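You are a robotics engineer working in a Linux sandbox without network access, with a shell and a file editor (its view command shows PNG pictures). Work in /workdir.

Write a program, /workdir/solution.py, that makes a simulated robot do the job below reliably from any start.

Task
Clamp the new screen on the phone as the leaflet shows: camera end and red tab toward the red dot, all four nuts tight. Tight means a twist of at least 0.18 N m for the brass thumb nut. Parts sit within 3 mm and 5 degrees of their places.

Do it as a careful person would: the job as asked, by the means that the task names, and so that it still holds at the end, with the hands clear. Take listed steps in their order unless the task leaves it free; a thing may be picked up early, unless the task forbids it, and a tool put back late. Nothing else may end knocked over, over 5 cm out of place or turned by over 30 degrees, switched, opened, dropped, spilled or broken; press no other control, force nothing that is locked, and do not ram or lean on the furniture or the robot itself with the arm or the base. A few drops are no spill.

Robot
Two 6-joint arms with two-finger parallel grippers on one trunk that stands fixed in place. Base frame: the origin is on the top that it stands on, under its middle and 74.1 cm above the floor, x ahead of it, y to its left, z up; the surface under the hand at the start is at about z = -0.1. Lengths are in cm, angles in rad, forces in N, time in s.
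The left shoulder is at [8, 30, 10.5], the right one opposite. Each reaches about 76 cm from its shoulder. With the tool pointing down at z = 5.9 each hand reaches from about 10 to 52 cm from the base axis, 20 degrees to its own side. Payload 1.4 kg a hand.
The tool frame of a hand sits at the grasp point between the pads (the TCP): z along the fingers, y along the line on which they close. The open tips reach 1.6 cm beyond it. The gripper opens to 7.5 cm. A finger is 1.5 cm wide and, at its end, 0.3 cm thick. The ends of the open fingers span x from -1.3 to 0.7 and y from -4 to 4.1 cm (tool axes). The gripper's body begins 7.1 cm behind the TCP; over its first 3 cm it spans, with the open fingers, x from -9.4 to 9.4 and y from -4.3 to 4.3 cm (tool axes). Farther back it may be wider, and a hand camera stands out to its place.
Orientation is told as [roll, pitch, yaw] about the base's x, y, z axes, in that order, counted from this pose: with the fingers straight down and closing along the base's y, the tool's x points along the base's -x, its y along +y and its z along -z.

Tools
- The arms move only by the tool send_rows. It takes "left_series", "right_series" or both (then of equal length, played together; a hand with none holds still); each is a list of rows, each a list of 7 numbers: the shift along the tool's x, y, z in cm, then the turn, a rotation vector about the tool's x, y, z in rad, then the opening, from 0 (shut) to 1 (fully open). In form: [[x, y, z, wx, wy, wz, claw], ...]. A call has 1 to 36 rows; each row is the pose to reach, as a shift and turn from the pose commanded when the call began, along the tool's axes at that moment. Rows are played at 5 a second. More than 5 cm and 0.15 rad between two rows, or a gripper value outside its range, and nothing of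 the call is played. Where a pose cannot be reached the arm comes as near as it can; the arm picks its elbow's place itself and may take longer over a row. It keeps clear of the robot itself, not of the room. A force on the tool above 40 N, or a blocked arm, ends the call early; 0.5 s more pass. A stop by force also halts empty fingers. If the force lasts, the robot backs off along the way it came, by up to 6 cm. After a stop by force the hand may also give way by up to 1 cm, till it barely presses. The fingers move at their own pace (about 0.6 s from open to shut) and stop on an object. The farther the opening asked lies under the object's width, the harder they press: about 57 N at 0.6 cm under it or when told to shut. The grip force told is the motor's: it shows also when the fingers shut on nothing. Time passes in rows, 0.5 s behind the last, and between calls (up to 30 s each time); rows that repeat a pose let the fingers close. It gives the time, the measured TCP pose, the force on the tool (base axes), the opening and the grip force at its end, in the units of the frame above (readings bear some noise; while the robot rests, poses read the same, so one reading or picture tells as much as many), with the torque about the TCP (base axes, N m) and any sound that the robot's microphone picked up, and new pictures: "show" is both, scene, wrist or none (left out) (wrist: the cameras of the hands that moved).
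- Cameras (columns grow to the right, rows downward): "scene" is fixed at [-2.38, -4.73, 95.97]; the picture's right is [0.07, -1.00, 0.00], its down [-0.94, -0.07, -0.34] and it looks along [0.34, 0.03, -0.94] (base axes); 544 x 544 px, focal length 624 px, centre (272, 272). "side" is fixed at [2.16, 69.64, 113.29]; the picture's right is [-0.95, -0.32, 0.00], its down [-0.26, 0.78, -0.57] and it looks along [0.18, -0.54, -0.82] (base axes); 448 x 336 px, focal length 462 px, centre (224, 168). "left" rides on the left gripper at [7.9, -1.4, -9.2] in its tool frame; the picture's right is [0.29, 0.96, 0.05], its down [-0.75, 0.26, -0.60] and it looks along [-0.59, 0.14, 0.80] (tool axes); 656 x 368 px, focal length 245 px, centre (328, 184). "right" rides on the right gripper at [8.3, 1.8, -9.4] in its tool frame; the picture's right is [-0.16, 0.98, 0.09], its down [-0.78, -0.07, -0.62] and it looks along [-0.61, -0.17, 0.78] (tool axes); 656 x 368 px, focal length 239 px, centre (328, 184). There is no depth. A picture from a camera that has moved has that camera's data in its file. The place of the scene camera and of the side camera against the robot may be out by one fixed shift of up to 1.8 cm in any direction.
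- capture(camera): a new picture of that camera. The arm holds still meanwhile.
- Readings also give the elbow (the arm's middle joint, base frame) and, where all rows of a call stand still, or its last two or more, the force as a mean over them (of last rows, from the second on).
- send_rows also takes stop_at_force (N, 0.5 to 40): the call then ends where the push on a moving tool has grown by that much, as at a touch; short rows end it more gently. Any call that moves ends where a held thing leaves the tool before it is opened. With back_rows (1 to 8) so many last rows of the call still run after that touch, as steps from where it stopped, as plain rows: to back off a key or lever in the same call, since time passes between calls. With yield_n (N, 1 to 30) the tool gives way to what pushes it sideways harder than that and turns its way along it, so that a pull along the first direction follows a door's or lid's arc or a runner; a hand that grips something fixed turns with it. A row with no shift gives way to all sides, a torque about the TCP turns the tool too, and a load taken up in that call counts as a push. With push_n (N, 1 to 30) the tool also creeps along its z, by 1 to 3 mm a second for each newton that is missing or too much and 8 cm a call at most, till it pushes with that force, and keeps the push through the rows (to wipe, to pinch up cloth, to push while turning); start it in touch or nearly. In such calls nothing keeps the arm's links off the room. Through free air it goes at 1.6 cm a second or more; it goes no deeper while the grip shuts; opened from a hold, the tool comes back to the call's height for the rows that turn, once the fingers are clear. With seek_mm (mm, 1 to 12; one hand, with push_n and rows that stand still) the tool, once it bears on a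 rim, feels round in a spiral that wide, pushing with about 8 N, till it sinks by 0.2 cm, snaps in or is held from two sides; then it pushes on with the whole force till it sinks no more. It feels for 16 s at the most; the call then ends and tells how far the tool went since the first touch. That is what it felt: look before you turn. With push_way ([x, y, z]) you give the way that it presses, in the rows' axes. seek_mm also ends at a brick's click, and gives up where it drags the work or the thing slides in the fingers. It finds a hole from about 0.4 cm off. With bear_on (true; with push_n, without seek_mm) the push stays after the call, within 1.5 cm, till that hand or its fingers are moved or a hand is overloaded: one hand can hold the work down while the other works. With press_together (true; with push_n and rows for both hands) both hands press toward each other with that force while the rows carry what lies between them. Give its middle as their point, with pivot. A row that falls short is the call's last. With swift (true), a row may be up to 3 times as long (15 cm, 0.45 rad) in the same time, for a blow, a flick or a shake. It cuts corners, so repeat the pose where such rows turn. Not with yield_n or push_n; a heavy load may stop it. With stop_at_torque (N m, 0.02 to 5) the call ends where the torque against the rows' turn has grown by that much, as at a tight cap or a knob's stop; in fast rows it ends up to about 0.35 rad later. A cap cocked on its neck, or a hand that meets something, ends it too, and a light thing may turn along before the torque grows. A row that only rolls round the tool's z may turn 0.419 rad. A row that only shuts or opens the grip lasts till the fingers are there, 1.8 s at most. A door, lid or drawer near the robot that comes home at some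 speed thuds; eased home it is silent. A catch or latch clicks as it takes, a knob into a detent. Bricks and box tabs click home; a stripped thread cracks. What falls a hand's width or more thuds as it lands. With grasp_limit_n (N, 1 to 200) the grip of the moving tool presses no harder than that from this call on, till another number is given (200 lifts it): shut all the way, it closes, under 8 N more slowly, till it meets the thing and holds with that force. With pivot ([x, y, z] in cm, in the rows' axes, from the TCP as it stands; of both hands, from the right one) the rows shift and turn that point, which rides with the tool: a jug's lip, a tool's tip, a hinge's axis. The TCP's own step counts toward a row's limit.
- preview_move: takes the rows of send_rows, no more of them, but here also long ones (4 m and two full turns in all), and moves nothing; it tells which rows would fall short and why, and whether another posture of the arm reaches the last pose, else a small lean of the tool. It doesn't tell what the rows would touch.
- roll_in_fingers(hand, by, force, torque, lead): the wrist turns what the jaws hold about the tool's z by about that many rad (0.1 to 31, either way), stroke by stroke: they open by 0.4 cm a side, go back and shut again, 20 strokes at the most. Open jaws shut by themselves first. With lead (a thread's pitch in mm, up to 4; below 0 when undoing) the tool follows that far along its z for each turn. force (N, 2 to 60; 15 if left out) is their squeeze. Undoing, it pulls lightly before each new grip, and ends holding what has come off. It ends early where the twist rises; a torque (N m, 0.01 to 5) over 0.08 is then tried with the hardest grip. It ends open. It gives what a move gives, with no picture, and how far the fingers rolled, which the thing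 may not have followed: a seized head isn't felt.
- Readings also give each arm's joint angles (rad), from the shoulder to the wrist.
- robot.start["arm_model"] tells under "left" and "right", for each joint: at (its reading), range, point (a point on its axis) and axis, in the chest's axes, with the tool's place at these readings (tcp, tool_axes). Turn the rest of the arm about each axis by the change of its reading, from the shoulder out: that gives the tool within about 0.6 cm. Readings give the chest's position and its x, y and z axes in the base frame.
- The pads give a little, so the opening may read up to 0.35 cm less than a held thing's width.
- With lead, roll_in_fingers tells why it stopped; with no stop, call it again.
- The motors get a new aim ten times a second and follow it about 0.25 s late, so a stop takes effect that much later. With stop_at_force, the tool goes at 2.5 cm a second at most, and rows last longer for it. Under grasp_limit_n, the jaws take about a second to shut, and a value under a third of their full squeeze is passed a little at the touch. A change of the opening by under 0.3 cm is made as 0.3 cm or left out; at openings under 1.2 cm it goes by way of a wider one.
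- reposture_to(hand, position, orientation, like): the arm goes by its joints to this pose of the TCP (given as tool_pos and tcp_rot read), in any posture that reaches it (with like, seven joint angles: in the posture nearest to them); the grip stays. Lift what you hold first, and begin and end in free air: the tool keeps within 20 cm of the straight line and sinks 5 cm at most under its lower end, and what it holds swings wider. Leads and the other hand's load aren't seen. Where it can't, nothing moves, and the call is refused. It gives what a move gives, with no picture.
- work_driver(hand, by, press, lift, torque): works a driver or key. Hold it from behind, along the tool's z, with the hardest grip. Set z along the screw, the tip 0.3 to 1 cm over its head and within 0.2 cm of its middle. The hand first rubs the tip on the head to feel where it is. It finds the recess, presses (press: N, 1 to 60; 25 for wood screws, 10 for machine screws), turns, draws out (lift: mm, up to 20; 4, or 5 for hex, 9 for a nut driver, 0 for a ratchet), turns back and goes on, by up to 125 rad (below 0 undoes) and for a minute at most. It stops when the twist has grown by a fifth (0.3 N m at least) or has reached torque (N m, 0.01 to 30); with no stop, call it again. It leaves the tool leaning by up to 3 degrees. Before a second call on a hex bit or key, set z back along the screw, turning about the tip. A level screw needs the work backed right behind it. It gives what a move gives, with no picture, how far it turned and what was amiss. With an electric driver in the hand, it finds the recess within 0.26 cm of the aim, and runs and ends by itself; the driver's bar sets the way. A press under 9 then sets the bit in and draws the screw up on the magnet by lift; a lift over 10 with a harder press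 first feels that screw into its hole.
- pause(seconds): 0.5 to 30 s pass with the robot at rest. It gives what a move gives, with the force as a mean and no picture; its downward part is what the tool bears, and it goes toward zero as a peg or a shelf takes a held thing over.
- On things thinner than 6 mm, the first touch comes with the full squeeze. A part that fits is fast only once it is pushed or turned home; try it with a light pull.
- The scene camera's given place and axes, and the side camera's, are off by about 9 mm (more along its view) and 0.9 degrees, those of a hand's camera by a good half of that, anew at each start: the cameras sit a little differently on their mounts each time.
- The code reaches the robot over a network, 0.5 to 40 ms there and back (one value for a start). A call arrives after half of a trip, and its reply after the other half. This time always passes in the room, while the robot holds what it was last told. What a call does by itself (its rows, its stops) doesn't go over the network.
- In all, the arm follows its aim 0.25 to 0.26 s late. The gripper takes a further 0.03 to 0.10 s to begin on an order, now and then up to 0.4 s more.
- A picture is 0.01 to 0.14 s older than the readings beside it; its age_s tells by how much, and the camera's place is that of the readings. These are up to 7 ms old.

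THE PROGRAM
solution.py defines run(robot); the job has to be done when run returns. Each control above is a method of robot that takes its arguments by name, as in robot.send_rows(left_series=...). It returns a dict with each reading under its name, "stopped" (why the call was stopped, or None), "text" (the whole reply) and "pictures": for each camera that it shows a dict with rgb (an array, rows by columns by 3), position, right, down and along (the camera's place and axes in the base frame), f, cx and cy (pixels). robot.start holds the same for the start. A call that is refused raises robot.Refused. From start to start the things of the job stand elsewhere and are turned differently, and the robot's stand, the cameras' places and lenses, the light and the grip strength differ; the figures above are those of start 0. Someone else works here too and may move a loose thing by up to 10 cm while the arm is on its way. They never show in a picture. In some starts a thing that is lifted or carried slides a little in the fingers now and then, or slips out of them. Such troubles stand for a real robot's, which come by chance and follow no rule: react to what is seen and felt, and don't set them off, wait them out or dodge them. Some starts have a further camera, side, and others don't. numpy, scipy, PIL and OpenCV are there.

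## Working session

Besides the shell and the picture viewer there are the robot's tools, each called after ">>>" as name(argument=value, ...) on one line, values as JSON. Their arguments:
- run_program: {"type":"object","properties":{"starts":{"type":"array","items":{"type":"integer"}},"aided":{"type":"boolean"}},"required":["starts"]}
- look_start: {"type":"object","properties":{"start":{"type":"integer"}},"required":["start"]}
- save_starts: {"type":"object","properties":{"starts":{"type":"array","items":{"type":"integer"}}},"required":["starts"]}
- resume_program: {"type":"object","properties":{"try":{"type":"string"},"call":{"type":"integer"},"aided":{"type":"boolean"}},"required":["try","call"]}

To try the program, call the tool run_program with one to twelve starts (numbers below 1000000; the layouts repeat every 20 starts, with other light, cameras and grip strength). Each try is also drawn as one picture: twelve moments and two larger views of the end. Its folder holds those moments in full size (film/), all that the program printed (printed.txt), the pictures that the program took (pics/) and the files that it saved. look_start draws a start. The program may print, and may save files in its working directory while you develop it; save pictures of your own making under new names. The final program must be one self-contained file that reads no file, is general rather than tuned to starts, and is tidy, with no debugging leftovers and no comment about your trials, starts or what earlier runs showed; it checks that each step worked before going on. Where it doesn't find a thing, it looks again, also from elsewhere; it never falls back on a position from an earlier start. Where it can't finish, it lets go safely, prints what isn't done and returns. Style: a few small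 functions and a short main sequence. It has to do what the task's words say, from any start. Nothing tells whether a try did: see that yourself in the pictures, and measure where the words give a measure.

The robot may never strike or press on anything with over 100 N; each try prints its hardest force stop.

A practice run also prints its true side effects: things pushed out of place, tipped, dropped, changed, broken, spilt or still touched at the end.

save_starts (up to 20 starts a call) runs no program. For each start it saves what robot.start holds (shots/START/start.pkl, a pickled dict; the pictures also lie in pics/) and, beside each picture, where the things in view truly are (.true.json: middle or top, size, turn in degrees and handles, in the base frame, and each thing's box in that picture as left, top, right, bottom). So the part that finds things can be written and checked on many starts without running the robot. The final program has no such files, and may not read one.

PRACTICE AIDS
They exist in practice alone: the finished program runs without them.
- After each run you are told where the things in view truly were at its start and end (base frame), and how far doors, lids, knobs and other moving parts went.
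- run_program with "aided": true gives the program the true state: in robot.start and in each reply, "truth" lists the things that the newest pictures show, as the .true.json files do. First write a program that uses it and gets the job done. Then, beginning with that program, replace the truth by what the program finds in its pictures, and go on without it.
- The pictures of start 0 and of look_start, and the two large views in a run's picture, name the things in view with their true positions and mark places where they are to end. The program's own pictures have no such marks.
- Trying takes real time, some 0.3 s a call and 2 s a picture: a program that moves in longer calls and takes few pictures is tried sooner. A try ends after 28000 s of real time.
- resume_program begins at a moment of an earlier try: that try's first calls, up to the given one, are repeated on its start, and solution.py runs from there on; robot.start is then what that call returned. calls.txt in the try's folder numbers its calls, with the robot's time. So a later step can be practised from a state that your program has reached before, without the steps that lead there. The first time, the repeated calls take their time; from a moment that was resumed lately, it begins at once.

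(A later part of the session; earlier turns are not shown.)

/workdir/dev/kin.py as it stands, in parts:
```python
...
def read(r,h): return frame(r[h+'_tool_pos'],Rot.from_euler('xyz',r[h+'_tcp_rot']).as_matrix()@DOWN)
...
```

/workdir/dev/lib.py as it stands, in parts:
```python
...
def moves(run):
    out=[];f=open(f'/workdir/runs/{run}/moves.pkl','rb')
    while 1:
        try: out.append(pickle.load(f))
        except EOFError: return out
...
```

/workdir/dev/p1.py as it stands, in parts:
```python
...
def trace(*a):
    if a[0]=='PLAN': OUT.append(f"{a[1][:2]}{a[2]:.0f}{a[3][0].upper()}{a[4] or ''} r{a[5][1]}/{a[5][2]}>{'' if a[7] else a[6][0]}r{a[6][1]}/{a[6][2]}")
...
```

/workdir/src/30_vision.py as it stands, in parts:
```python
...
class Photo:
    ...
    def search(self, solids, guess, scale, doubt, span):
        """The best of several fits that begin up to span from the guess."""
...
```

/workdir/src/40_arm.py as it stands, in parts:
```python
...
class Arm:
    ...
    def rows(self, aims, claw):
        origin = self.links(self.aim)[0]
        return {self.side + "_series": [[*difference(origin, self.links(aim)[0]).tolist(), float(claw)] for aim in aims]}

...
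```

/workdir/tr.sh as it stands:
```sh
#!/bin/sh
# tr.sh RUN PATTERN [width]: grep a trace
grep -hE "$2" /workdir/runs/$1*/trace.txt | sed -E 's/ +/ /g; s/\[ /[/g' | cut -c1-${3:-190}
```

>>> run_program(starts=[2,14], aided=true)

```text
start 2: the program ran to its end; ended at 123 s after 89 calls; force stops 0; side effects: none; picture: runs/038_start2/film.png
truly, at the start (base frame, cm): press base middle [22.5, 12.9, 2.3], turned 6.0 degrees; screenless phone middle [33.2, 26.7, 1.0], turned 163.0 degrees; red-tabbed screen middle [32.8, 39.0, 0.8], turned -178.0 degrees; orange press pad middle [46.8, 29.2, -0.3], turned -94.0 degrees; press plate middle [43.4, 7.3, 0.9], turned -92.0 degrees; white stop sleeve middle [30.8, -0.5, 0.6], turned 125.0 degrees; white stop sleeve middle [26.7, -15.9, 0.6], turned -115.0 degrees; white stop sleeve middle [39.1, -21.2, 0.6], turned -179.0 degrees; white stop sleeve middle [22.3, -3.2, 0.6], turned -42.0 degrees; brass thumb nut middle [15.8, -20.6, -0.1], turned 10.0 degrees; brass thumb nut middle [38.2, -9.8, -0.1], turned 55.0 degrees; brass thumb nut middle [45.8, -8.6, -0.1], turned 93.0 degrees; brass thumb nut middle [52.0, -15.0, -0.1], turned 40.0 degrees; corner guard middle [30.7, 51.7, 0.2], turned -89.0 degrees; charge gauge middle [36.3, 54.1, 0.5], turned -95.0 degrees; torch block middle [40.4, 55.8, -0.1], turned -162.0 degrees
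truly, at the end (base frame, cm): press base middle [22.5, 12.9, 2.3], turned 6.0 degrees; screenless phone middle [33.2, 26.7, 1.0], turned 163.0 degrees; red-tabbed screen middle [32.8, 39.0, 0.8], turned -178.0 degrees; orange press pad middle [46.8, 29.2, -0.3], turned -94.0 degrees; press plate middle [43.4, 7.3, 0.9], turned -92.0 degrees; white stop sleeve middle [30.8, -0.5, 0.6], turned 125.0 degrees; white stop sleeve middle [26.7, -15.9, 0.6], turned -115.0 degrees; white stop sleeve middle [39.1, -21.2, 0.6], turned -179.0 degrees; white stop sleeve middle [22.3, -3.2, 0.6], turned -42.0 degrees; brass thumb nut middle [15.8, -20.6, -0.1], turned 10.0 degrees; brass thumb nut middle [38.2, -9.8, -0.1], turned 55.0 degrees; brass thumb nut middle [45.8, -8.6, -0.1], turned 93.0 degrees; brass thumb nut middle [52.0, -15.0, -0.1], turned 40.0 degrees
8.5 -17.2 tip [  8.53 -17.17   2.29] [1.5, -6.8, 0.2] 
7 -17.2 tip [  6.9  -17.23   2.58] [0.4, -10.7, 1.0] 
5.5 -17.2 tip [  5.29 -17.29   5.56] [0.0, -0.5, -0.8] ['(row 2: the arm would meet the other arm; short by 0.5 cm and 0.017 rad)']
4 -17.2 tip [  3.96 -17.14   2.22] [0.4, -8.8, 0.7] 
2.5 -17.2 tip [  2.48 -17.14   2.28] [-0.7, -8.2, 1.2] 
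8.5 -18.8 tip [  4.53 -18.17   6.65] [0.1, 0.0, -0.9] ['(row 4: the arm would meet the other arm; short by 2.2 cm and 0.017 rad)']
7 -18.8 tip [  4.53 -18.1    6.74] [0.3, 1.1, -0.6] ['(row 2: the arm would meet the other arm; short by 2.6 cm and 0.017 rad)']
5.5 -18.8 tip [  4.54 -18.03   6.74] [1.0, 0.8, -0.1] ['(row 2: the arm would meet the other arm; short by 1.2 cm and 0.017 rad)']
4 -18.8 tip [  4.51 -17.96   6.96] [-0.3, 1.3, -0.7] ['(row 2: the arm would meet the other arm; short by 1.3 cm and 0.017 rad)']
2.5 -18.8 tip [  3.96 -18.03   7.05] [0.6, 0.9, -0.1] ['(row 2: the arm would meet the other arm; short by 1.7 cm and 0.017 rad)']

start 14: the program ran to its end; ended at 116 s after 83 calls; force stops 0; side effects: none; picture: runs/038_start14/film.png
truly, at the start (base frame, cm): press base middle [22.4, -0.8, 2.1], turned 12.0 degrees; screenless phone middle [31.5, 23.1, 1.1], turned -166.0 degrees; red-tabbed screen middle [26.8, 33.9, 0.9], turned -179.0 degrees; orange press pad middle [47.1, 25.8, -0.2], turned -91.0 degrees; press plate middle [47.4, 3.6, 0.8], turned -177.0 degrees; white stop sleeve middle [46.4, -8.9, 0.5], turned -41.0 degrees; white stop sleeve middle [52.1, -10.8, 0.5], turned -121.0 degrees; white stop sleeve middle [22.5, -11.1, 0.5], turned 52.0 degrees; white stop sleeve middle [38.9, -20.5, 0.5], turned -67.0 degrees; brass thumb nut middle [23.8, -21.7, -0.1], turned -82.0 degrees; brass thumb nut middle [31.7, 8.9, -0.1], turned 70.0 degrees; brass thumb nut middle [29.0, -16.1, -0.1], turned 125.0 degrees; brass thumb nut middle [35.7, -13.2, -0.1], turned 42.0 degrees; green button middle [35.6, 45.7, -0.2], turned -92.0 degrees; torch block middle [34.7, 53.3, 0.1], turned 133.0 degrees; lamp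 lens middle [45.9, 55.7, -0.2], turned -123.0 degrees
truly, at the end (base frame, cm): press base middle [22.4, -0.8, 2.1], turned 12.0 degrees; screenless phone middle [31.5, 23.1, 1.1], turned -166.0 degrees; red-tabbed screen middle [26.8, 33.9, 0.9], turned -179.0 degrees; orange press pad middle [47.1, 25.8, -0.2], turned -91.0 degrees; press plate middle [47.4, 3.6, 0.8], turned -177.0 degrees; white stop sleeve middle [46.4, -8.9, 0.5], turned -41.0 degrees; white stop sleeve middle [52.1, -10.8, 0.5], turned -121.0 degrees; white stop sleeve middle [22.5, -11.1, 0.5], turned 52.0 degrees; white stop sleeve middle [38.9, -20.5, 0.5], turned -67.0 degrees; brass thumb nut middle [23.8, -21.7, -0.1], turned -82.0 degrees; brass thumb nut middle [31.7, 8.9, -0.1], turned 70.0 degrees; brass thumb nut middle [29.0, -16.1, -0.1], turned 125.0 degrees; brass thumb nut middle [35.7, -13.2, -0.1], turned 42.0 degrees
8.5 -18 tip [  8.54 -17.76   5.56] [-2.0, 10.2, -2.6] ["(row 1: the arm would meet the robot's body; short by 0.7 cm and 0.017 rad)"]
7 -18 tip [  8.01 -17.83   5.46] [1.1, -4.0, 0.3] ['(row 2: the arm would meet the other arm; short by 0.6 cm and 0.017 rad)']
5.5 -18 tip [  4.92 -18.22   7.45] [0.1, -0.4, 0.5] ['(row 2: the arm would meet the other arm; short by 0.3 cm and 0.017 rad)']
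4 -18 tip [  4.13 -17.86   7.01] [0.0, 0.2, -0.8] ['(row 1: the arm would meet the other arm; short by 0.3 cm and 0.017 rad)']
2.5 -18 tip [  2.48 -17.88   7.01] [1.0, 0.1, 0.8] ['(row 2: the arm would meet the other arm; short by 0.4 cm and 0.017 rad)']
8.5 -20 tip [  3.1  -18.09   7.02] [0.4, -0.1, 0.9] ['(row 2: the arm would meet the other arm; short by 1.4 cm and 0.017 rad)']
7 -20 tip [  3.17 -18.09   7.03] [0.6, -0.5, -0.2] ['(row 2: the arm would meet the other arm; short by 1.8 cm and 0.017 rad)']
5.5 -20 tip [  3.19 -18.16   7.08] [-1.1, 1.4, -1.0] ['(row 2: the arm would meet the other arm; short by 1.3 cm and 0.017 rad)']
4 -20 tip [  3.21 -18.38   7.4 ] [0.3, -0.1, -0.2] ['(row 2: the arm would meet the other arm; short by 1.8 cm and 0.017 rad)']
2.5 -20 tip [  3.18 -18.37   7.39] [0.1, 0.9, -0.4] ['(row 2: the arm would meet the other arm; short by 2.0 cm and 0.017 rad)']
```

```bash
cd /workdir; cat > dev/stats.py <<'EOF'
import glob,re,numpy as np
np.set_printoptions(precision=2,suppress=True,linewidth=200)
num=lambda s:[float(x) for x in re.findall(r'-?\d+\.?\d*',s)]
lags=[];rows={}
for f in sorted(glob.glob('runs/02[679]*/trace.txt')+glob.glob('runs/03[15]*/trace.txt')):
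    L=open(f).read().splitlines();cur={}
    for i,l in enumerate(L):
        b=l.split(']',1)[-1].strip()
        if b.startswith('see ') and ' mv ' in L[i-1]:
            lags.append((max(map(abs,num(re.search(r'lag \[(.*?)\]',L[i-1])[1]))),f[5:16],L[i-1][:8]))
        if b.startswith('PLAN'): cur=dict(plan=b.split()[3:5]+num(b)[8:9])
        if b.startswith('off'): cur['off']=num(b)[:3];cur['trims']=0
        if b.startswith('trim'): cur['trims']+=1
        if b.startswith('DIP'): cur['dip']=num(b)
        if b.startswith('sink'): cur['sink']=num(b)
        if b.startswith('SEATED') and 'sink' in cur:
            k=b.split()[1];rows.setdefault(k,[]).append((f[5:16],dict(cur),num(b)[:6]))
print(sorted(lags)[::-1][:22])
for k in ('phone','screen','pad','plate'):
    print(k,len(rows[k]))
    print(' poise z',np.sort([c['off'][2] for _,c,s in rows[k]]).round(0))
    print(' sink',np.sort([c['sink'][0] for _,c,s in rows[k]]))
    print(' seated z',np.sort([s[4] for _,c,s in rows[k]]).round(1))
for n,c,s in rows['screen']+rows['phone']:
    if c['sink'][0]>.28 or abs(c['dip'][0])>1.6: print(n,c,s)
EOF
python3 dev/stats.py
```

```text
[(306.0, '026_start0/', '[331 444'), (217.0, '035_start70', '[1275 93'), (217.0, '035_start70', '[1188 91'), (215.0, '035_start70', '[1097 89'), (215.0, '035_start70', '[1007 86'), (208.0, '035_start70', '[744 711'), (207.0, '029_start60', '[332 439'), (202.0, '035_start70', '[923 846'), (130.0, '027_start46', '[458 605'), (129.0, '027_start46', '[689 958'), (127.0, '026_start0/', '[434 638'), (121.0, '027_start46', '[456 603'), (118.0, '027_start46', '[687 956'), (111.0, '026_start0/', '[397 556'), (105.0, '035_start70', '[742 709'), (101.0, '035_start70', '[921 844'), (96.0, '035_start70', '[1273 93'), (95.0, '035_start70', '[1186 91'), (91.0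, '035_start70', '[1095 88'), (88.0, '035_start70', '[1005 86'), (79.0, '029_start60', '[437 626'), (65.0, '031_start83', '[40 77s]')]
phone 47
 poise z [ 9. 15. 15. 16. 16. 16. 16. 16. 16. 16. 17. 17. 17. 17. 17. 17. 18. 18. 18. 18. 19. 19. 19. 19. 19. 19. 19. 19. 20. 20. 20. 20. 20. 20. 20. 21. 21. 21. 21. 21. 22. 22. 22. 22. 24. 24. 27.]
 sink [0.12 0.2  0.2  0.2  0.2  0.2  0.22 0.23 0.23 0.23 0.23 0.24 0.24 0.24 0.25 0.25 0.25 0.25 0.26 0.26 0.26 0.26 0.26 0.27 0.27 0.27 0.28 0.28 0.28 0.28 0.29 0.29 0.29 0.31 0.31 0.32 0.33 0.33 0.33
 0.34 0.35 0.35 0.35 0.39 0.4  0.41 0.65]
 seated z [1.  1.2 1.2 1.3 1.3 1.4 1.4 1.4 1.4 1.4 1.5 1.5 1.5 1.5 1.5 1.5 1.5 1.6 1.6 1.6 1.6 1.6 1.6 1.6 1.6 1.6 1.6 1.6 1.6 1.7 1.7 1.7 1.8 1.8 1.8 1.8 1.8 1.9 1.9 2.  2.  2.1 2.1 2.1 2.3 2.6 2.8]
screen 49
 poise z [ 4.  7.  8.  8.  8.  9. 10. 10. 11. 11. 11. 11. 11. 11. 11. 12. 12. 12. 13. 13. 13. 13. 13. 13. 13. 13. 13. 13. 13. 13. 13. 14. 14. 14. 14. 14. 14. 15. 15. 15. 15. 15. 16. 16. 16. 17. 18. 18. 19.]
 sink [-0.07  0.1   0.13  0.16  0.16  0.16  0.17  0.17  0.17  0.17  0.19  0.19  0.19  0.19  0.19  0.2   0.2   0.22  0.22  0.23  0.23  0.24  0.24  0.25  0.25  0.28  0.3   0.33  0.34  0.38  0.38  0.38  0.38
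  0.39  0.4   0.4   0.41  0.42  0.43  0.45  0.45  0.48  0.51  0.51  0.51  0.54  0.55  0.56  0.58]
 seated z [-6.6 -0.2 -0.1 -0.1 -0.   0.   0.   0.1  0.1  0.2  0.2  0.2  0.2  0.3  0.3  0.3  0.4  0.4  0.4  0.4  0.4  0.4  0.5  0.5  0.5  0.6  0.6  0.6  0.6  0.7  0.7  0.7  0.8  0.8  0.8  0.9  1.   1.   1.
  1.1  1.1  1.2  1.5  1.5  1.6  3.8  4.1  4.1  5.3]
pad 45
 poise z [ 2.  4.  4.  6.  7.  7.  8.  8.  8.  9.  9.  9. 10. 10. 10. 10. 10. 10. 10. 11. 11. 11. 11. 11. 11. 12. 12. 12. 12. 12. 12. 12. 12. 12. 12. 12. 12. 12. 12. 13. 13. 13. 13. 14. 14.]
 sink [-0.55 -0.23 -0.22 -0.14 -0.08 -0.04 -0.01 -0.01 -0.    0.01  0.01  0.02  0.04  0.04  0.05  0.05  0.06  0.07  0.08  0.09  0.09  0.09  0.1   0.1   0.1   0.11  0.12  0.13  0.14  0.15  0.15  0.15  0.17
  0.19  0.2   0.22  0.23  0.23  0.28  0.29  0.36  0.39  0.39  0.42  0.52]
 seated z [-6.3  0.2  0.2  0.3  0.4  0.4  0.4  0.4  0.4  0.5  0.5  0.5  0.6  0.6  0.6  0.7  0.7  0.7  0.8  0.8  0.8  0.8  0.8  0.8  0.9  0.9  1.   1.   1.   1.   1.   1.1  1.1  1.2  1.3  1.4  1.6  2.   2.
  2.1  2.1  2.2  2.6  2.7  2.8]
plate 39
 poise z [11. 16. 16. 17. 17. 17. 17. 17. 18. 18. 18. 18. 18. 18. 18. 18. 18. 19. 19. 19. 19. 19. 19. 20. 20. 20. 20. 20. 20. 20. 20. 20. 20. 20. 20. 21. 21. 21. 22.]
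 sink [0.04 0.04 0.06 0.06 0.06 0.07 0.08 0.09 0.09 0.1  0.1  0.1  0.1  0.11 0.12 0.12 0.13 0.15 0.16 0.16 0.17 0.17 0.17 0.17 0.18 0.18 0.18 0.19 0.19 0.19 0.19 0.2  0.2  0.21 0.22 0.23 0.23 0.3  0.31]
 seated z [-0.1 -0.  -0.   0.   0.   0.1  0.1  0.1  0.1  0.1  0.2  0.2  0.2  0.2  0.2  0.2  0.2  0.2  0.2  0.2  0.2  0.2  0.3  0.3  0.3  0.3  0.3  0.3  0.3  0.3  0.3  0.4  0.4  0.5  0.5  0.6  0.7  1.1  1.1]
026_start0/ {'plan': ['left', '0', 31.0], 'off': [0.86, 1.56, 11.83], 'trims': 2, 'dip': [0.25, 0.44, -2.33, 0.87, -0.1, -0.44], 'sink': [0.45, 0.858]} [0.757, 120.0, -0.01, -0.46, 0.4, -4.62]
027_start42 {'plan': ['left', '-0.2', 24.0], 'off': [0.24, -1.77, 17.04], 'trims': 8, 'dip': [1.09, 0.63, -2.38, 18.0, -21.82, 4.86], 'sink': [0.508, 0.985]} [0.917, 136.0, 0.17, 0.12, 1.08, 0.003]
027_start43 {'plan': ['left', '-0.2', 32.0], 'off': [1.0, -2.39, 17.66], 'trims': 8, 'dip': [1.83, 1.46, -0.23, 5.3, -33.58, -1.09], 'sink': [0.332, 0.978]} [0.735, 108.0, 0.78, 0.09, 1.57, 0.015]
027_start45 {'plan': ['left', '-0.2', 33.0], 'off': [0.36, -1.04, 13.65], 'trims': 1, 'dip': [0.6, -0.21, -2.98, 11.64, -6.29, 1.49], 'sink': [0.577, 0.918]} [0.867, 133.0, -0.07, 0.63, 1.52, 0.015]
027_start47 {'plan': ['left', '0', 46.0], 'off': [-0.27, -1.82, 13.23], 'trims': 5, 'dip': [1.05, -0.52, -2.35, -1.08, -8.72, -0.57], 'sink': [0.477, 0.941]} [0.868, 107.0, -0.26, -0.05, 0.24, 0.002]
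027_start48 {'plan': ['left', '0', 42.0], 'off': [0.41, -0.1, 3.94], 'trims': 3, 'dip': [0.91, 0.61, -4.94, 7.07, 3.95, -3.9], 'sink': [0.339, 0.879]} [0.827, 113.0, 0.36, -0.26, 0.11, 0.002]
027_start51 {'plan': ['left', '-0.2', 43.0], 'off': [1.26, 0.37, 7.87], 'trims': 8, 'dip': [0.21, -0.33, -1.96, -4.82, -9.26, -5.06], 'sink': [0.392, 0.961]} [0.731, 105.0, -0.59, 0.27, 0.25, 0.018]
027_start53 {'plan': ['left', '-0.2', 37.0], 'off': [-1.89, 0.23, 9.55], 'trims': 6, 'dip': [0.46, -0.32, -0.42, 0.71, 11.58, 3.54], 'sink': [0.435, 0.87]} [0.801, 128.0, 0.79, 0.33, 0.45, 0.016]
027_start57 {'plan': ['left', '0', 34.0], 'off': [1.53, -2.04, 12.84], 'trims': 6, 'dip': [-0.31, 0.23, 0.1, -1.08, 18.0, 3.04], 'sink': [0.506, 0.939]} [0.884, 134.0, -0.2, 0.48, 0.73, 0.001]
029_start44 {'plan': ['left', '0.4', 22.0], 'off': [-6.21, 4.88, 17.97], 'trims': 3, 'dip': [2.06, -1.79, -3.68, -11.67, -18.63, 6.42], 'sink': [0.382, 0.856]} [0.859, 118.0, 3.89, -1.01, 4.07, 0.057]
029_start44 {'plan': ['right', '0', 43.0], 'off': [-1.15, -1.36, 12.77], 'trims': 1, 'dip': [0.56, 1.83, -3.88, 0.46, -6.56, -0.24], 'sink': [0.42, 0.856]} [0.708, 125.0, -0.9, 0.14, 1.02, 0.011]
029_start49 {'plan': ['left', '0', 26.0], 'off': [3.18, 0.48, 14.53], 'trims': 4, 'dip': [-2.17, -0.87, -0.78, -5.57, 18.35, -1.18], 'sink': [0.243, 0.971]} [0.812, 130.0, -1.11, 0.37, 0.95, 0.005]
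029_start54 {'plan': ['left', '0', 35.0], 'off': [2.1, -1.87, 15.9], 'trims': 3, 'dip': [-0.73, 1.83, -0.68, -4.09, -13.44, -2.1], 'sink': [0.449, 0.886]} [0.819, 128.0, 0.35, 0.4, 1.14, 0.007]
029_start55 {'plan': ['left', '0', 34.0], 'off': [-0.64, -2.34, 14.28], 'trims': 6, 'dip': [1.47, 0.37, -1.19, 2.4, -7.93, 1.03], 'sink': [0.383, 0.874]} [0.831, 129.0, 0.77, 0.48, 0.8, 0.004]
029_start60 {'plan': ['left', '0', 31.0], 'off': [1.0, 2.61, 13.13], 'trims': 6, 'dip': [0.19, 0.78, -2.17, -5.32, 12.29, -3.36], 'sink': [0.399, 0.856]} [0.903, 125.0, -0.27, 0.04, 0.3, 0.008]
031_start64 {'plan': ['left', '0', 22.0], 'off': [-4.52, 1.49, 14.53], 'trims': 2, 'dip': [2.58, 0.1, -1.86, -6.25, -26.08, 2.85], 'sink': [0.297, 0.859]} [0.875, 130.0, 0.51, -0.23, 0.31, 0.006]
031_start76 {'plan': ['right', '0', 43.0], 'off': [-1.02, 1.23, 12.81], 'trims': 3, 'dip': [3.36, -3.41, 0.46, -9.5, -14.4, -0.94], 'sink': [0.562, 0.908]} [0.699, 120.0, 7.28, -4.08, 5.28, 0.04]
031_start76 {'plan': ['left', '0', 31.0], 'off': [2.19, 1.27, 13.26], 'trims': 4, 'dip': [-1.88, -0.37, -2.24, -9.33, 5.93, 3.25], 'sink': [0.175, 0.907]} [0.895, 135.0, -0.7, -0.03, 0.83, 0.004]
031_start77 {'plan': ['left', '0', 34.0], 'off': [1.82, -1.3, 12.31], 'trims': 3, 'dip': [-1.45, 0.63, -0.44, 7.34, 6.59, -1.05], 'sink': [0.378, 0.942]} [0.756, 118.0, -0.35, 0.84, 0.35, 0.001]
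031_start80 {'plan': ['left', '0', 31.0], 'off': [1.19, 2.22, 11.47], 'trims': 2, 'dip': [0.28, -0.16, -0.5, 0.6, 14.9, -2.11], 'sink': [0.399, 0.857]} [0.727, 121.0, 0.1, -0.38, 0.25, 0.008]
031_start88 {'plan': ['left', '0', 42.0], 'off': [0.6, -1.97, 8.06], 'trims': 2, 'dip': [-1.72, 0.7, -1.03, 6.09, 11.72, -1.85], 'sink': [0.203, 0.879]} [0.933, 116.0, 0.09, -0.05, 0.57, 0.008]
035_start69 {'plan': ['right', '0.2', 48.0], 'off': [2.57, 2.24, 8.79], 'trims': 8, 'dip': [2.66, 0.9, -1.02, 0.31, -11.98, -2.18], 'sink': [0.547, 0.97]} [0.772, 109.0, 2.87, 1.36, 4.1, 0.055]
035_start73 {'plan': ['left', '0.2', 37.0], 'off': [-0.06, 1.61, 15.39], 'trims': 3, 'dip': [-1.39, 0.67, -1.4, -7.01, 11.94, 7.02], 'sink': [0.536, 0.869]} [0.844, 115.0, -1.34, 0.43, 3.81, 0.085]
035_start73 {'plan': ['left', '0.2', 37.0], 'off': [-0.13, 1.43, 12.82], 'trims': 5, 'dip': [-0.37, 0.48, -0.77, -0.22, 4.34, 4.75], 'sink': [0.38, 0.867]} [0.923, 124.0, -0.11, -0.31, 0.05, 0.004]
035_start74 {'plan': ['left', '0', 35.0], 'off': [2.18, -2.92, 13.75], 'trims': 8, 'dip': [-1.04, 0.46, -0.19, -9.19, -6.15, 0.99], 'sink': [0.51, 0.884]} [0.912, 133.0, -0.25, 0.26, 0.42, 0.008]
035_start79 {'plan': ['left', '0', 26.0], 'off': [2.02, 1.48, 13.34], 'trims': 6, 'dip': [-0.1, -0.46, -2.62, -7.11, 3.75, -4.73], 'sink': [0.408, 0.934]} [0.877, 105.0, 0.13, 0.13, 0.4, 0.003]
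026_start0/ {'plan': ['left', '0', 31.0], 'off': [-1.84, 0.57, 17.4], 'trims': 8, 'dip': [0.78, 0.08, -2.51, -1.9, -11.19, -5.0], 'sink': [0.333, 1.506]} [0.966, 366.0, 0.34, -0.2, 1.7, -7.64]
026_start9/ {'plan': ['left', '0', 26.0], 'off': [1.67, -0.14, 20.36], 'trims': 8, 'dip': [-0.61, -1.14, -2.62, -6.98, 8.95, 1.24], 'sink': [0.355, 1.709]} [0.951, 368.0, -1.24, -0.58, 1.87, -1.92]
027_start41 {'plan': ['right', '0.2', 49.0], 'off': [-1.92, -2.07, 8.85], 'trims': 8, 'dip': [-2.43, -1.08, -4.89, -0.74, 127.79, 0.88], 'sink': [0.122, 1.653]} [0.94, 366.0, 0.82, 0.7, 1.24, 0.006]
027_start42 {'plan': ['left', '-0.2', 24.0], 'off': [-0.04, -2.47, 23.72], 'trims': 8, 'dip': [0.36, 0.67, -4.57, 14.39, 3.82, -0.9], 'sink': [0.351, 1.74]} [0.938, 363.0, 0.19, 1.14, 2.06, 0.004]
027_start43 {'plan': ['left', '-0.2', 32.0], 'off': [0.56, -1.74, 21.59], 'trims': 1, 'dip': [0.31, 0.58, -5.56, 16.4, 8.73, -3.8], 'sink': [0.407, 1.728]} [0.887, 347.0, 0.35, 0.3, 2.85, 0.014]
027_start45 {'plan': ['left', '0', 33.0], 'off': [-0.47, -2.36, 20.43], 'trims': 3, 'dip': [1.63, -0.13, -0.43, 6.68, -10.21, -4.38], 'sink': [0.4, 1.616]} [0.906, 352.0, 0.62, 0.8, 2.13, 0.001]
027_start46 {'plan': ['left', '0', 35.0], 'off': [2.59, 0.76, 22.0], 'trims': 5, 'dip': [-1.82, -1.4, -0.54, 4.29, 14.91, 4.23], 'sink': [0.257, 1.711]} [0.909, 355.0, -0.57, 0.04, 1.95, 0.001]
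027_start51 {'plan': ['right', '0', 26.0], 'off': [2.48, 2.0, 21.49], 'trims': 8, 'dip': [-1.96, -0.17, -4.98, -11.76, 19.76, -2.65], 'sink': [0.267, 1.699]} [0.985, 373.0, -0.65, -0.5, 1.75, 0.005]
027_start57 {'plan': ['left', '0', 34.0], 'off': [-0.56, -1.64, 21.93], 'trims': 3, 'dip': [1.33, 0.07, -0.73, 5.86, -8.06, -4.57], 'sink': [0.354, 1.654]} [0.952, 363.0, 0.71, 0.67, 1.8, 0.003]
029_start44 {'plan': ['left', '0', 22.0], 'off': [-2.42, -0.1, 19.31], 'trims': 3, 'dip': [0.32, 0.02, -1.63, -0.51, -16.97, 0.53], 'sink': [0.29, 1.504]} [0.973, 370.0, 1.34, -0.53, 1.99, 0.011]
029_start49 {'plan': ['left', '0', 26.0], 'off': [2.95, 0.48, 21.76], 'trims': 5, 'dip': [-1.32, -0.12, -3.99, -1.11, 14.78, -0.78], 'sink': [0.324, 1.714]} [0.956, 369.0, -1.14, 0.03, 1.71, 0.001]
029_start54 {'plan': ['left', '0', 35.0], 'off': [1.63, -1.35, 17.01], 'trims': 7, 'dip': [-0.24, 0.28, -0.48, -1.08, 5.3, -5.32], 'sink': [0.328, 1.556]} [0.889, 345.0, 0.57, 0.99, 2.27, 0.004]
029_start55 {'plan': ['left', '0', 34.0], 'off': [-1.24, -0.95, 16.86], 'trims': 4, 'dip': [1.06, 0.2, -0.39, 1.16, 0.98, -1.03], 'sink': [0.312, 1.536]} [0.978, 372.0, 1.15, 0.49, 1.76, 0.004]
029_start60 {'plan': ['left', '0', 31.0], 'off': [-1.31, 2.68, 18.25], 'trims': 8, 'dip': [-0.05, -0.69, 0.22, -0.08, -3.8, -2.4], 'sink': [0.325, 1.501]} [0.916, 341.0, 0.23, -0.33, 1.6, 0.008]
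031_start61 {'plan': ['left', '0', 31.0], 'off': [2.32, 0.06, 19.44], 'trims': 8, 'dip': [-0.54, -0.29, -1.93, -3.71, 6.49, -5.7], 'sink': [0.336, 1.649]} [0.942, 321.0, -0.05, -0.73, 1.87, 0.002]
031_start64 {'plan': ['left', '0', 22.0], 'off': [-3.04, 0.37, 19.62], 'trims': 4, 'dip': [1.7, 0.14, -4.56, -4.37, -20.7, 1.06], 'sink': [0.244, 1.506]} [0.989, 373.0, 1.22, -0.1, 1.6, 0.005]
031_start72 {'plan': ['right', '0', 26.0], 'off': [-0.9, 1.15, 20.13], 'trims': 1, 'dip': [0.8, -0.84, -4.65, -9.51, -9.94, 2.71], 'sink': [0.288, 1.606]} [0.968, 370.0, 1.58, -1.3, 1.49, 0.004]
031_start77 {'plan': ['left', '0', 34.0], 'off': [-0.53, -0.9, 16.97], 'trims': 8, 'dip': [1.03, 0.18, -4.32, 4.38, -11.79, 0.34], 'sink': [0.386, 1.659]} [0.913, 352.0, 0.96, 1.59, 1.66, 0.005]
031_start80 {'plan': ['left', '0', 31.0], 'off': [-1.09, 1.46, 17.68], 'trims': 8, 'dip': [0.88, 0.23, -1.13, -0.11, -2.04, -7.82], 'sink': [0.295, 1.503]} [0.942, 353.0, 0.59, -0.61, 1.62, 0.008]
031_start82 {'plan': ['left', '-0.2', 24.0], 'off': [-0.14, -4.26, 23.51], 'trims': 8, 'dip': [-0.29, 0.29, -4.45, 14.82, 3.64, -3.79], 'sink': [0.647, 1.734]} [0.961, 360.0, 0.16, 0.49, 2.65, 0.012]
035_start61 {'plan': ['left', '0.2', 31.0], 'off': [2.26, 0.58, 20.69], 'trims': 3, 'dip': [-0.73, 0.29, -2.2, -1.53, 13.24, -2.61], 'sink': [0.311, 1.648]} [0.906, 307.0, -0.76, -0.33, 1.46, 0.004]
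035_start78 {'plan': ['right', '0.2', 48.0], 'off': [3.86, -3.33, 16.25], 'trims': 8, 'dip': [2.93, -2.82, 0.55, 9.63, 16.07, -2.63], 'sink': [0.201, 1.644]} [0.893, 358.0, 0.98, -0.26, 1.44, 0.008]
```

```bash
cd /workdir && g(){ grep -E "^\[$2 .* mv " runs/$1/trace.txt | cut -c1-140; }; g 026_start0 331; g 029_start60 332; g 027_start46 458; g 027_start46 456; g 026_start0 434; g 029_start60 437; g 031_start83 40; ./tr.sh 035_start66 'PLAN' 150 | head -9; ./tr.sh 031_start80 'PLAN nut' 150; cat > dev/lags.py <<'EOF'
exec(open('/workdir/dev/lib.py').read())
for run in sorted(glob.glob('runs/03[15]*')):
    M=moves(run[5:])
    big=[(m[0],m[1][0],((m[2]-m[3])*1000).round().astype(int).tolist(),round(norm(m[4]))) for m in M if abs(m[2]-m[3]).max()>0.085]
    print(run[5:],len(big),'maxF',round(max(norm(m[4]) for m in M)),sorted(big,key=lambda b:-b[3])[:2])
EOF
python3 dev/lags.py
```

```text
[331 444s]   mv r [ 62.48 -17.6    3.11] lag [  -7  171 -306  178  -19  -14] F [-6.2, -0.6, -0.6] w 4.01 0.0 
[332 439s]   mv r [ 61.63 -18.19   4.68] lag [ -11  112 -207  108  -26  -19] F [2.5, 1.4, 0.8] w 3.68 0.2 
[458 605s]   mv l [44.57  1.88  4.47] lag [ -18 -111  130  -60  -27  -12] F [6.8, -7.0, 1.2] w 3.15 0.1 
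[456 603s]   mv l [44.63  1.29  7.  ] lag [-12 -61 121 -39 -27   2] F [-3.2, 2.5, -0.8] w 3.15 0.1 
[434 638s]   mv r [ 61.38 -16.37   6.27] lag [  5 -41 127 -86 -19 -12] F [0.9, 0.6, 2.7] w 3.88 0.1 
[437 626s]   mv r [ 61.64 -17.4    4.46] lag [-12  59 -79  43 -26 -23] F [0.4, 0.8, 2.0] w 3.75 0.1 
[40 77s]   mv r [30.21 16.19  5.91] lag [ -2 -22  65 -32 -11 -12] F [-1.8, -4.8, -1.0] w 7.49 0.0 
[21 36s] PLAN phone 7.04 left 0.2 ([51.9, 24.8], 46, -1.6) ([28.2, 2.4], 35, -1.0) (0, 0, 0.6)
[53 76s] PLAN screen 11.14 left 0 ([34.9, 29.6], 29, 0.0) ([16.0, 18.0], 16, 1.4) None
[130 101s] PLAN screen 3.799 right 0.2 ([15.8, 18.1], 49, -0.9) ([28.0, 2.4], 39, 0.3) (0, 0, 1.3)
[162 143s] PLAN pad 0.816 left 0 ([32.9, 21.2], 28, 0.3) ([28.1, 2.3], 35, -1.0) (0, 0, 1.55)
[218 168s] PLAN sleeve 0.617 right 0 ([9.8, -12.6], 18, -0.6) ([21.9, -1.4], 33, 1.4) (5.029, -4.623, 0)
[252 212s] PLAN sleeve 0.948 right 0 ([23.4, -18.6], 21, -1.0) ([31.5, -4.1], 36, -1.5) (5.029, 4.623, 0)
[296 260s] PLAN sleeve 0.593 right 0 ([25.7, -11.6], 27, 0.4) ([24.9, 9.0], 43, -1.4) (-5.029, -4.623, 0)
[330 301s] PLAN sleeve 13.975 right 0.68 ([54.8, -26.1], 49, 1.1) ([10.0, -3.0], 27, 0.2) None
[394 356s] PLAN sleeve 0.464 left 0 ([10.2, -2.3], 33, 0.3) ([34.4, 6.3], 37, -1.6) (-5.029, 4.623, 0)
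[291 358s] PLAN nut 1.187 right 0 ([36.3, -11.1], 36, -0.2) ([24.6, -1.5], 34, 1.8) (5.029, 4.623, 3.56)
[297 373s] PLAN nut on its rim 12.772 right 0.68 ([36.1, -7.3], 38, 0.2) ([27.0, -14.6], 26, -1.0) None
[302 380s] PLAN nut 17.057 right 0.68 ([61.8, -15.0], 58, 0.5) ([28.0, -12.0], 28, 0.1) None
[330 434s] PLAN nut 2.045 right 0 ([44.6, -13.6], 42, 1.2) ([24.6, -1.5], 34, 1.8) (5.029, 4.623, 3.56)
[366 478s] PLAN nut 1.012 right 0 ([29.1, -11.1], 30, 0.1) ([18.1, 4.2], 36, 1.8) (5.029, -4.623, 3.56)
[405 530s] PLAN nut 6.207 right 0 ([44.5, -9.4], 44, -0.1) ([34.0, 0.0], 41, -0.0) None
[433 560s] PLAN nut 2.231 left 0 ([36.9, -5.1], 47, -1.1) ([24.2, 11.1], 26, 1.8) (-5.029, -4.623, 3.56)
[477 639s] PLAN nut 2.107 left 0 ([36.7, -4.8], 46, -1.1) ([30.6, 5.4], 35, 1.8) (-5.029, 4.623, 3.56)
[511 687s] PLAN nut 1.844 left 0 ([34.3, 0.6], 41, 0.0) ([24.3, 11.1], 26, 1.2) (-5.029, -4.623, 3.56)
031_start61 0 maxF 13 []
031_start64 0 maxF 15 []
031_start66 0 maxF 12 []
031_start70 0 maxF 10 []
031_start72 0 maxF 16 []
031_start73 0 maxF 17 []
031_start76 0 maxF 13 []
031_start77 0 maxF 15 []
031_start80 0 maxF 13 []
031_start82 0 maxF 13 []
031_start83 21 maxF 21 [(330, 'l', [14, 72, 42, -117, -77, 15], 21), (144, 'l', [18, 64, 47, -122, -66, 18], 20)]
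031_start88 0 maxF 14 []
035_start61 0 maxF 13 []
035_start66 0 maxF 15 []
035_start69 0 maxF 13 []
035_start70 12 maxF 34 [(1007, 'r', [9, 47, 91, -215, -16, 29], 34), (1188, 'r', [8, 48, 90, -217, -16, 27], 34)]
035_start73 0 maxF 12 []
035_start74 0 maxF 12 []
035_start75 0 maxF 12 []
035_start78 0 maxF 17 []
035_start79 0 maxF 12 []
035_start82 0 maxF 14 []
035_start83 11 maxF 23 [(420, 'l', [52, 12, 73, 341, -258, 202], 23), (422, 'l', [20, 1, 33, 113, -107, 69], 10)]
035_start88 0 maxF 11 []
```

```bash
cd /workdir && awk -F'[][ ]' '($2>=395 && $2<=432)' runs/035_start83/trace.txt | grep -v 'trim\|survey\|  base' | cut -c1-150
```

```text
[395 420s]   mv r [31.06 10.52  7.25] lag [ -7  22 -13   3 -13 -14] F [-3.5, -7.6, -2.7] w 1.44 21.3 
[396 421s]   mv r [31.05 10.51  7.05] lag [ -6 -14  15 -18 -16 -14] F [4.1, 7.3, 4.9] w 1.44 21.8 
[397 422s]   mv r [31.03 10.51  7.06] lag [ -7 -10  25 -31 -18 -14] F [2.3, 6.2, 5.1] w 1.44 21.7 
[398 423s]   mv r [31.04 10.56  6.93] lag [ -7  26  12 -19 -20 -14] F [0.0, 0.0, 2.5] w 1.44 21.5 
[399 424s]   mv r [31.07 10.61  6.66] lag [ -7  31 -14 -14 -22 -13] F [-1.9, -1.6, 0.5] w 1.44 21.5 
[400 424s]   mv r [31.08 10.63  6.24] lag [ -5  32   8 -11 -18  10] F [0.0, 0.9, 2.4] w 1.44 21.1 
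[401 425s]   mv r [31.07 10.54  5.9 ] lag [ -5 -18  17 -20  13  11] F [1.5, 3.0, 0.6] w 1.44 21.0 
[401 425s]   sink -0.016 2.885
[402 427s]   mv r [31.05 10.59  5.89] lag [ -5 -15   9  -8   9   9] F [1.3, 1.7, 0.4] w 2.43 0.1 
[403 428s]   mv r [31.08 10.56  8.67] lag [  3 -40 -13  15   8  -7] F [0.6, 0.4, -1.9] w 2.43 0.0 
[404 428s] SEATED sleeve 0.817 59 [-0.14  0.04  0.5 ] 0.004 [([31.0, 10.5, 2.6], -40.0, 0)]
[404 428s] ===== bring plate
[405 428s]   sweep plate [(0.83, [44.5, 3.3])]
[405 428s]   sweep nut [(1.0, [32.6, -7.6]), (0.99, [20.1, 16.2]), (0.69, [27.6, 42.8])]
[405 428s]   direct 3.612 9.808
[405 428s] PLAN plate 3.612 left 0 ([44.5, 3.3], 47, -1.0) ([26.0, 5.4], 32, 1.0) (0, 0, 2.6)
[406 435s]   mv r [ 30.15 -35.11  11.67] lag [ -4   8 -22  10 -14  18] F [-2.8, 0.8, -1.0] w 2.43 0.1 
[406 435s]   detour -0.143 1.5 [array([23.1 , 52.17, 10.73])]
[407 440s]   mv l [25.82  5.29 12.95] lag [  0   6 -12  11  12   8] F [-1.6, 2.2, -0.7] w 2.05 0.1 
[409 441s]   mv l [25.92  5.15 10.31] lag [ -2  12  19 -14   8   7] F [-0.2, -1.0, 1.4] w 2.05 0.0 
[411 445s]   mv l [44.28  3.22  7.81] lag [ -6  26 -19  16  -8  -8] F [-7.3, 4.6, -2.0] w 3.23 0.1 
[412 445s]   see plate 0.948 191 [0.95] [-1.57  2.92  1.92  5.11  3.29 50.65] [([44.8, 3.3, 1.4], -88.0, 0)]
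[413 447s]   mv l [44.69  3.36  5.94] lag [-8 16  4  1 12 12] F [-7.3, 4.4, -1.4] w 3.23 0.1 
[414 447s]   see plate 0.97 175 [0.97] [-0.31 -0.81 -0.42 -1.27  1.48 -1.03] [([44.8, 3.3, 1.4], -88.0, 0)]
[415 450s]   mv l [44.76  3.42  3.57] lag [ -9  26  21 -18  12  14] F [-0.6, -0.7, 1.5] w 3.23 0.0 
[416 451s]   mv l [44.59  3.56  2.74] lag [ -9  25  16 -19  11  16] F [-2.2, 0.1, 2.1] w 3.23 0.0 
[416 451s]   down [-0.55  0.97 -1.23 -3.73 -4.59 -2.79]
[417 452s]   mv l [44.65  3.55  2.7 ] lag [-6 13 10 -8  9  8] F [0.8, -1.1, 1.5] w 1.48 51.8 
[418 454s]   mv l [44.43  3.7   3.95] lag [  3 -76  32 -11   6  -7] F [4.7, -3.8, -2.3] w 1.48 51.3 
[419 454s]   held 0.912 135 [ 0.9  -0.04  0.22  3.19  1.78  0.96] 1.385 [([44.6, 3.4, 2.7], -88.0, 0)]
[420 458s]   mv l [37.47  3.81 12.58] lag [  52   12   73  341 -258  202] F [20.9, 0.7, 9.0] w 1.52 54.5 
[421 458s]   held 0.855 136 [  0.52   0.11  -0.38  -8.41 -17.64 -38.64] 1.422 [([37.4, 4.1, 11.2], -4.0, 27)]
[421 458s]   off [ 128.42  -26.11   60.82  -85.62 -501.27 -131.03]
[422 466s]   mv l [28.69  4.89  8.93] lag [  20    1   33  113 -107   69] F [9.4, -0.9, 1.9] w 1.48 51.9 
[423 466s]   held 0.846 135 [ 0.18 -0.08 -0.01  4.9  -4.24 32.95] 1.385 [([28.8, 5.0, 7.7], 3.0, 8)]
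[423 466s]   off [  32.22   -7.15   20.58  -23.62 -141.09   -7.25]
[424 467s]   mv l [28.7   4.86  8.76] lag [  21    1   26  116 -104   29] F [7.7, -0.4, 0.8] w 1.48 51.5 
[425 468s]   mv l [28.68  4.88  8.75] lag [  21    0   26  107 -106   29] F [5.0, 1.2, -1.4] w 1.48 51.8 
[426 469s]   mv l [28.68  4.89  8.75] lag [  21    1   26  107 -105   30] F [6.3, -0.3, -0.6] w 1.48 51.9 
[427 470s]   mv l [28.68  4.89  8.75] lag [  21    1   26  107 -105   30] F [7.4, -1.0, -1.2] w 1.48 51.7 
[428 470s]   mv l [28.68  4.89  8.75] lag [  21    1   26  107 -105   30] F [7.0, -0.1, -0.3] w 1.48 51.6 
[429 471s]   mv l [28.68  4.89  8.75] lag [  21    1   26  107 -105   30] F [7.4, 0.3, 0.2] w 1.48 51.7 
[430 472s]   mv l [28.68  4.89  8.75] lag [  21    1   26  107 -105   30] F [7.5, -0.6, 0.0] w 1.48 51.7 
[431 473s]   mv l [28.68  4.89  8.75] lag [  21    1   26  107 -105   30] F [6.3, -0.8, 0.4] w 1.48 51.4 
[432 474s]   mv l [28.68  4.86  8.71] lag [  20   26   25  109 -105   29] F [5.8, 0.6, 2.5] w 1.48 51.9 
[432 474s]   DIP [  32.12   -7.52    0.32  -24.89 -140.62   -2.95]
```

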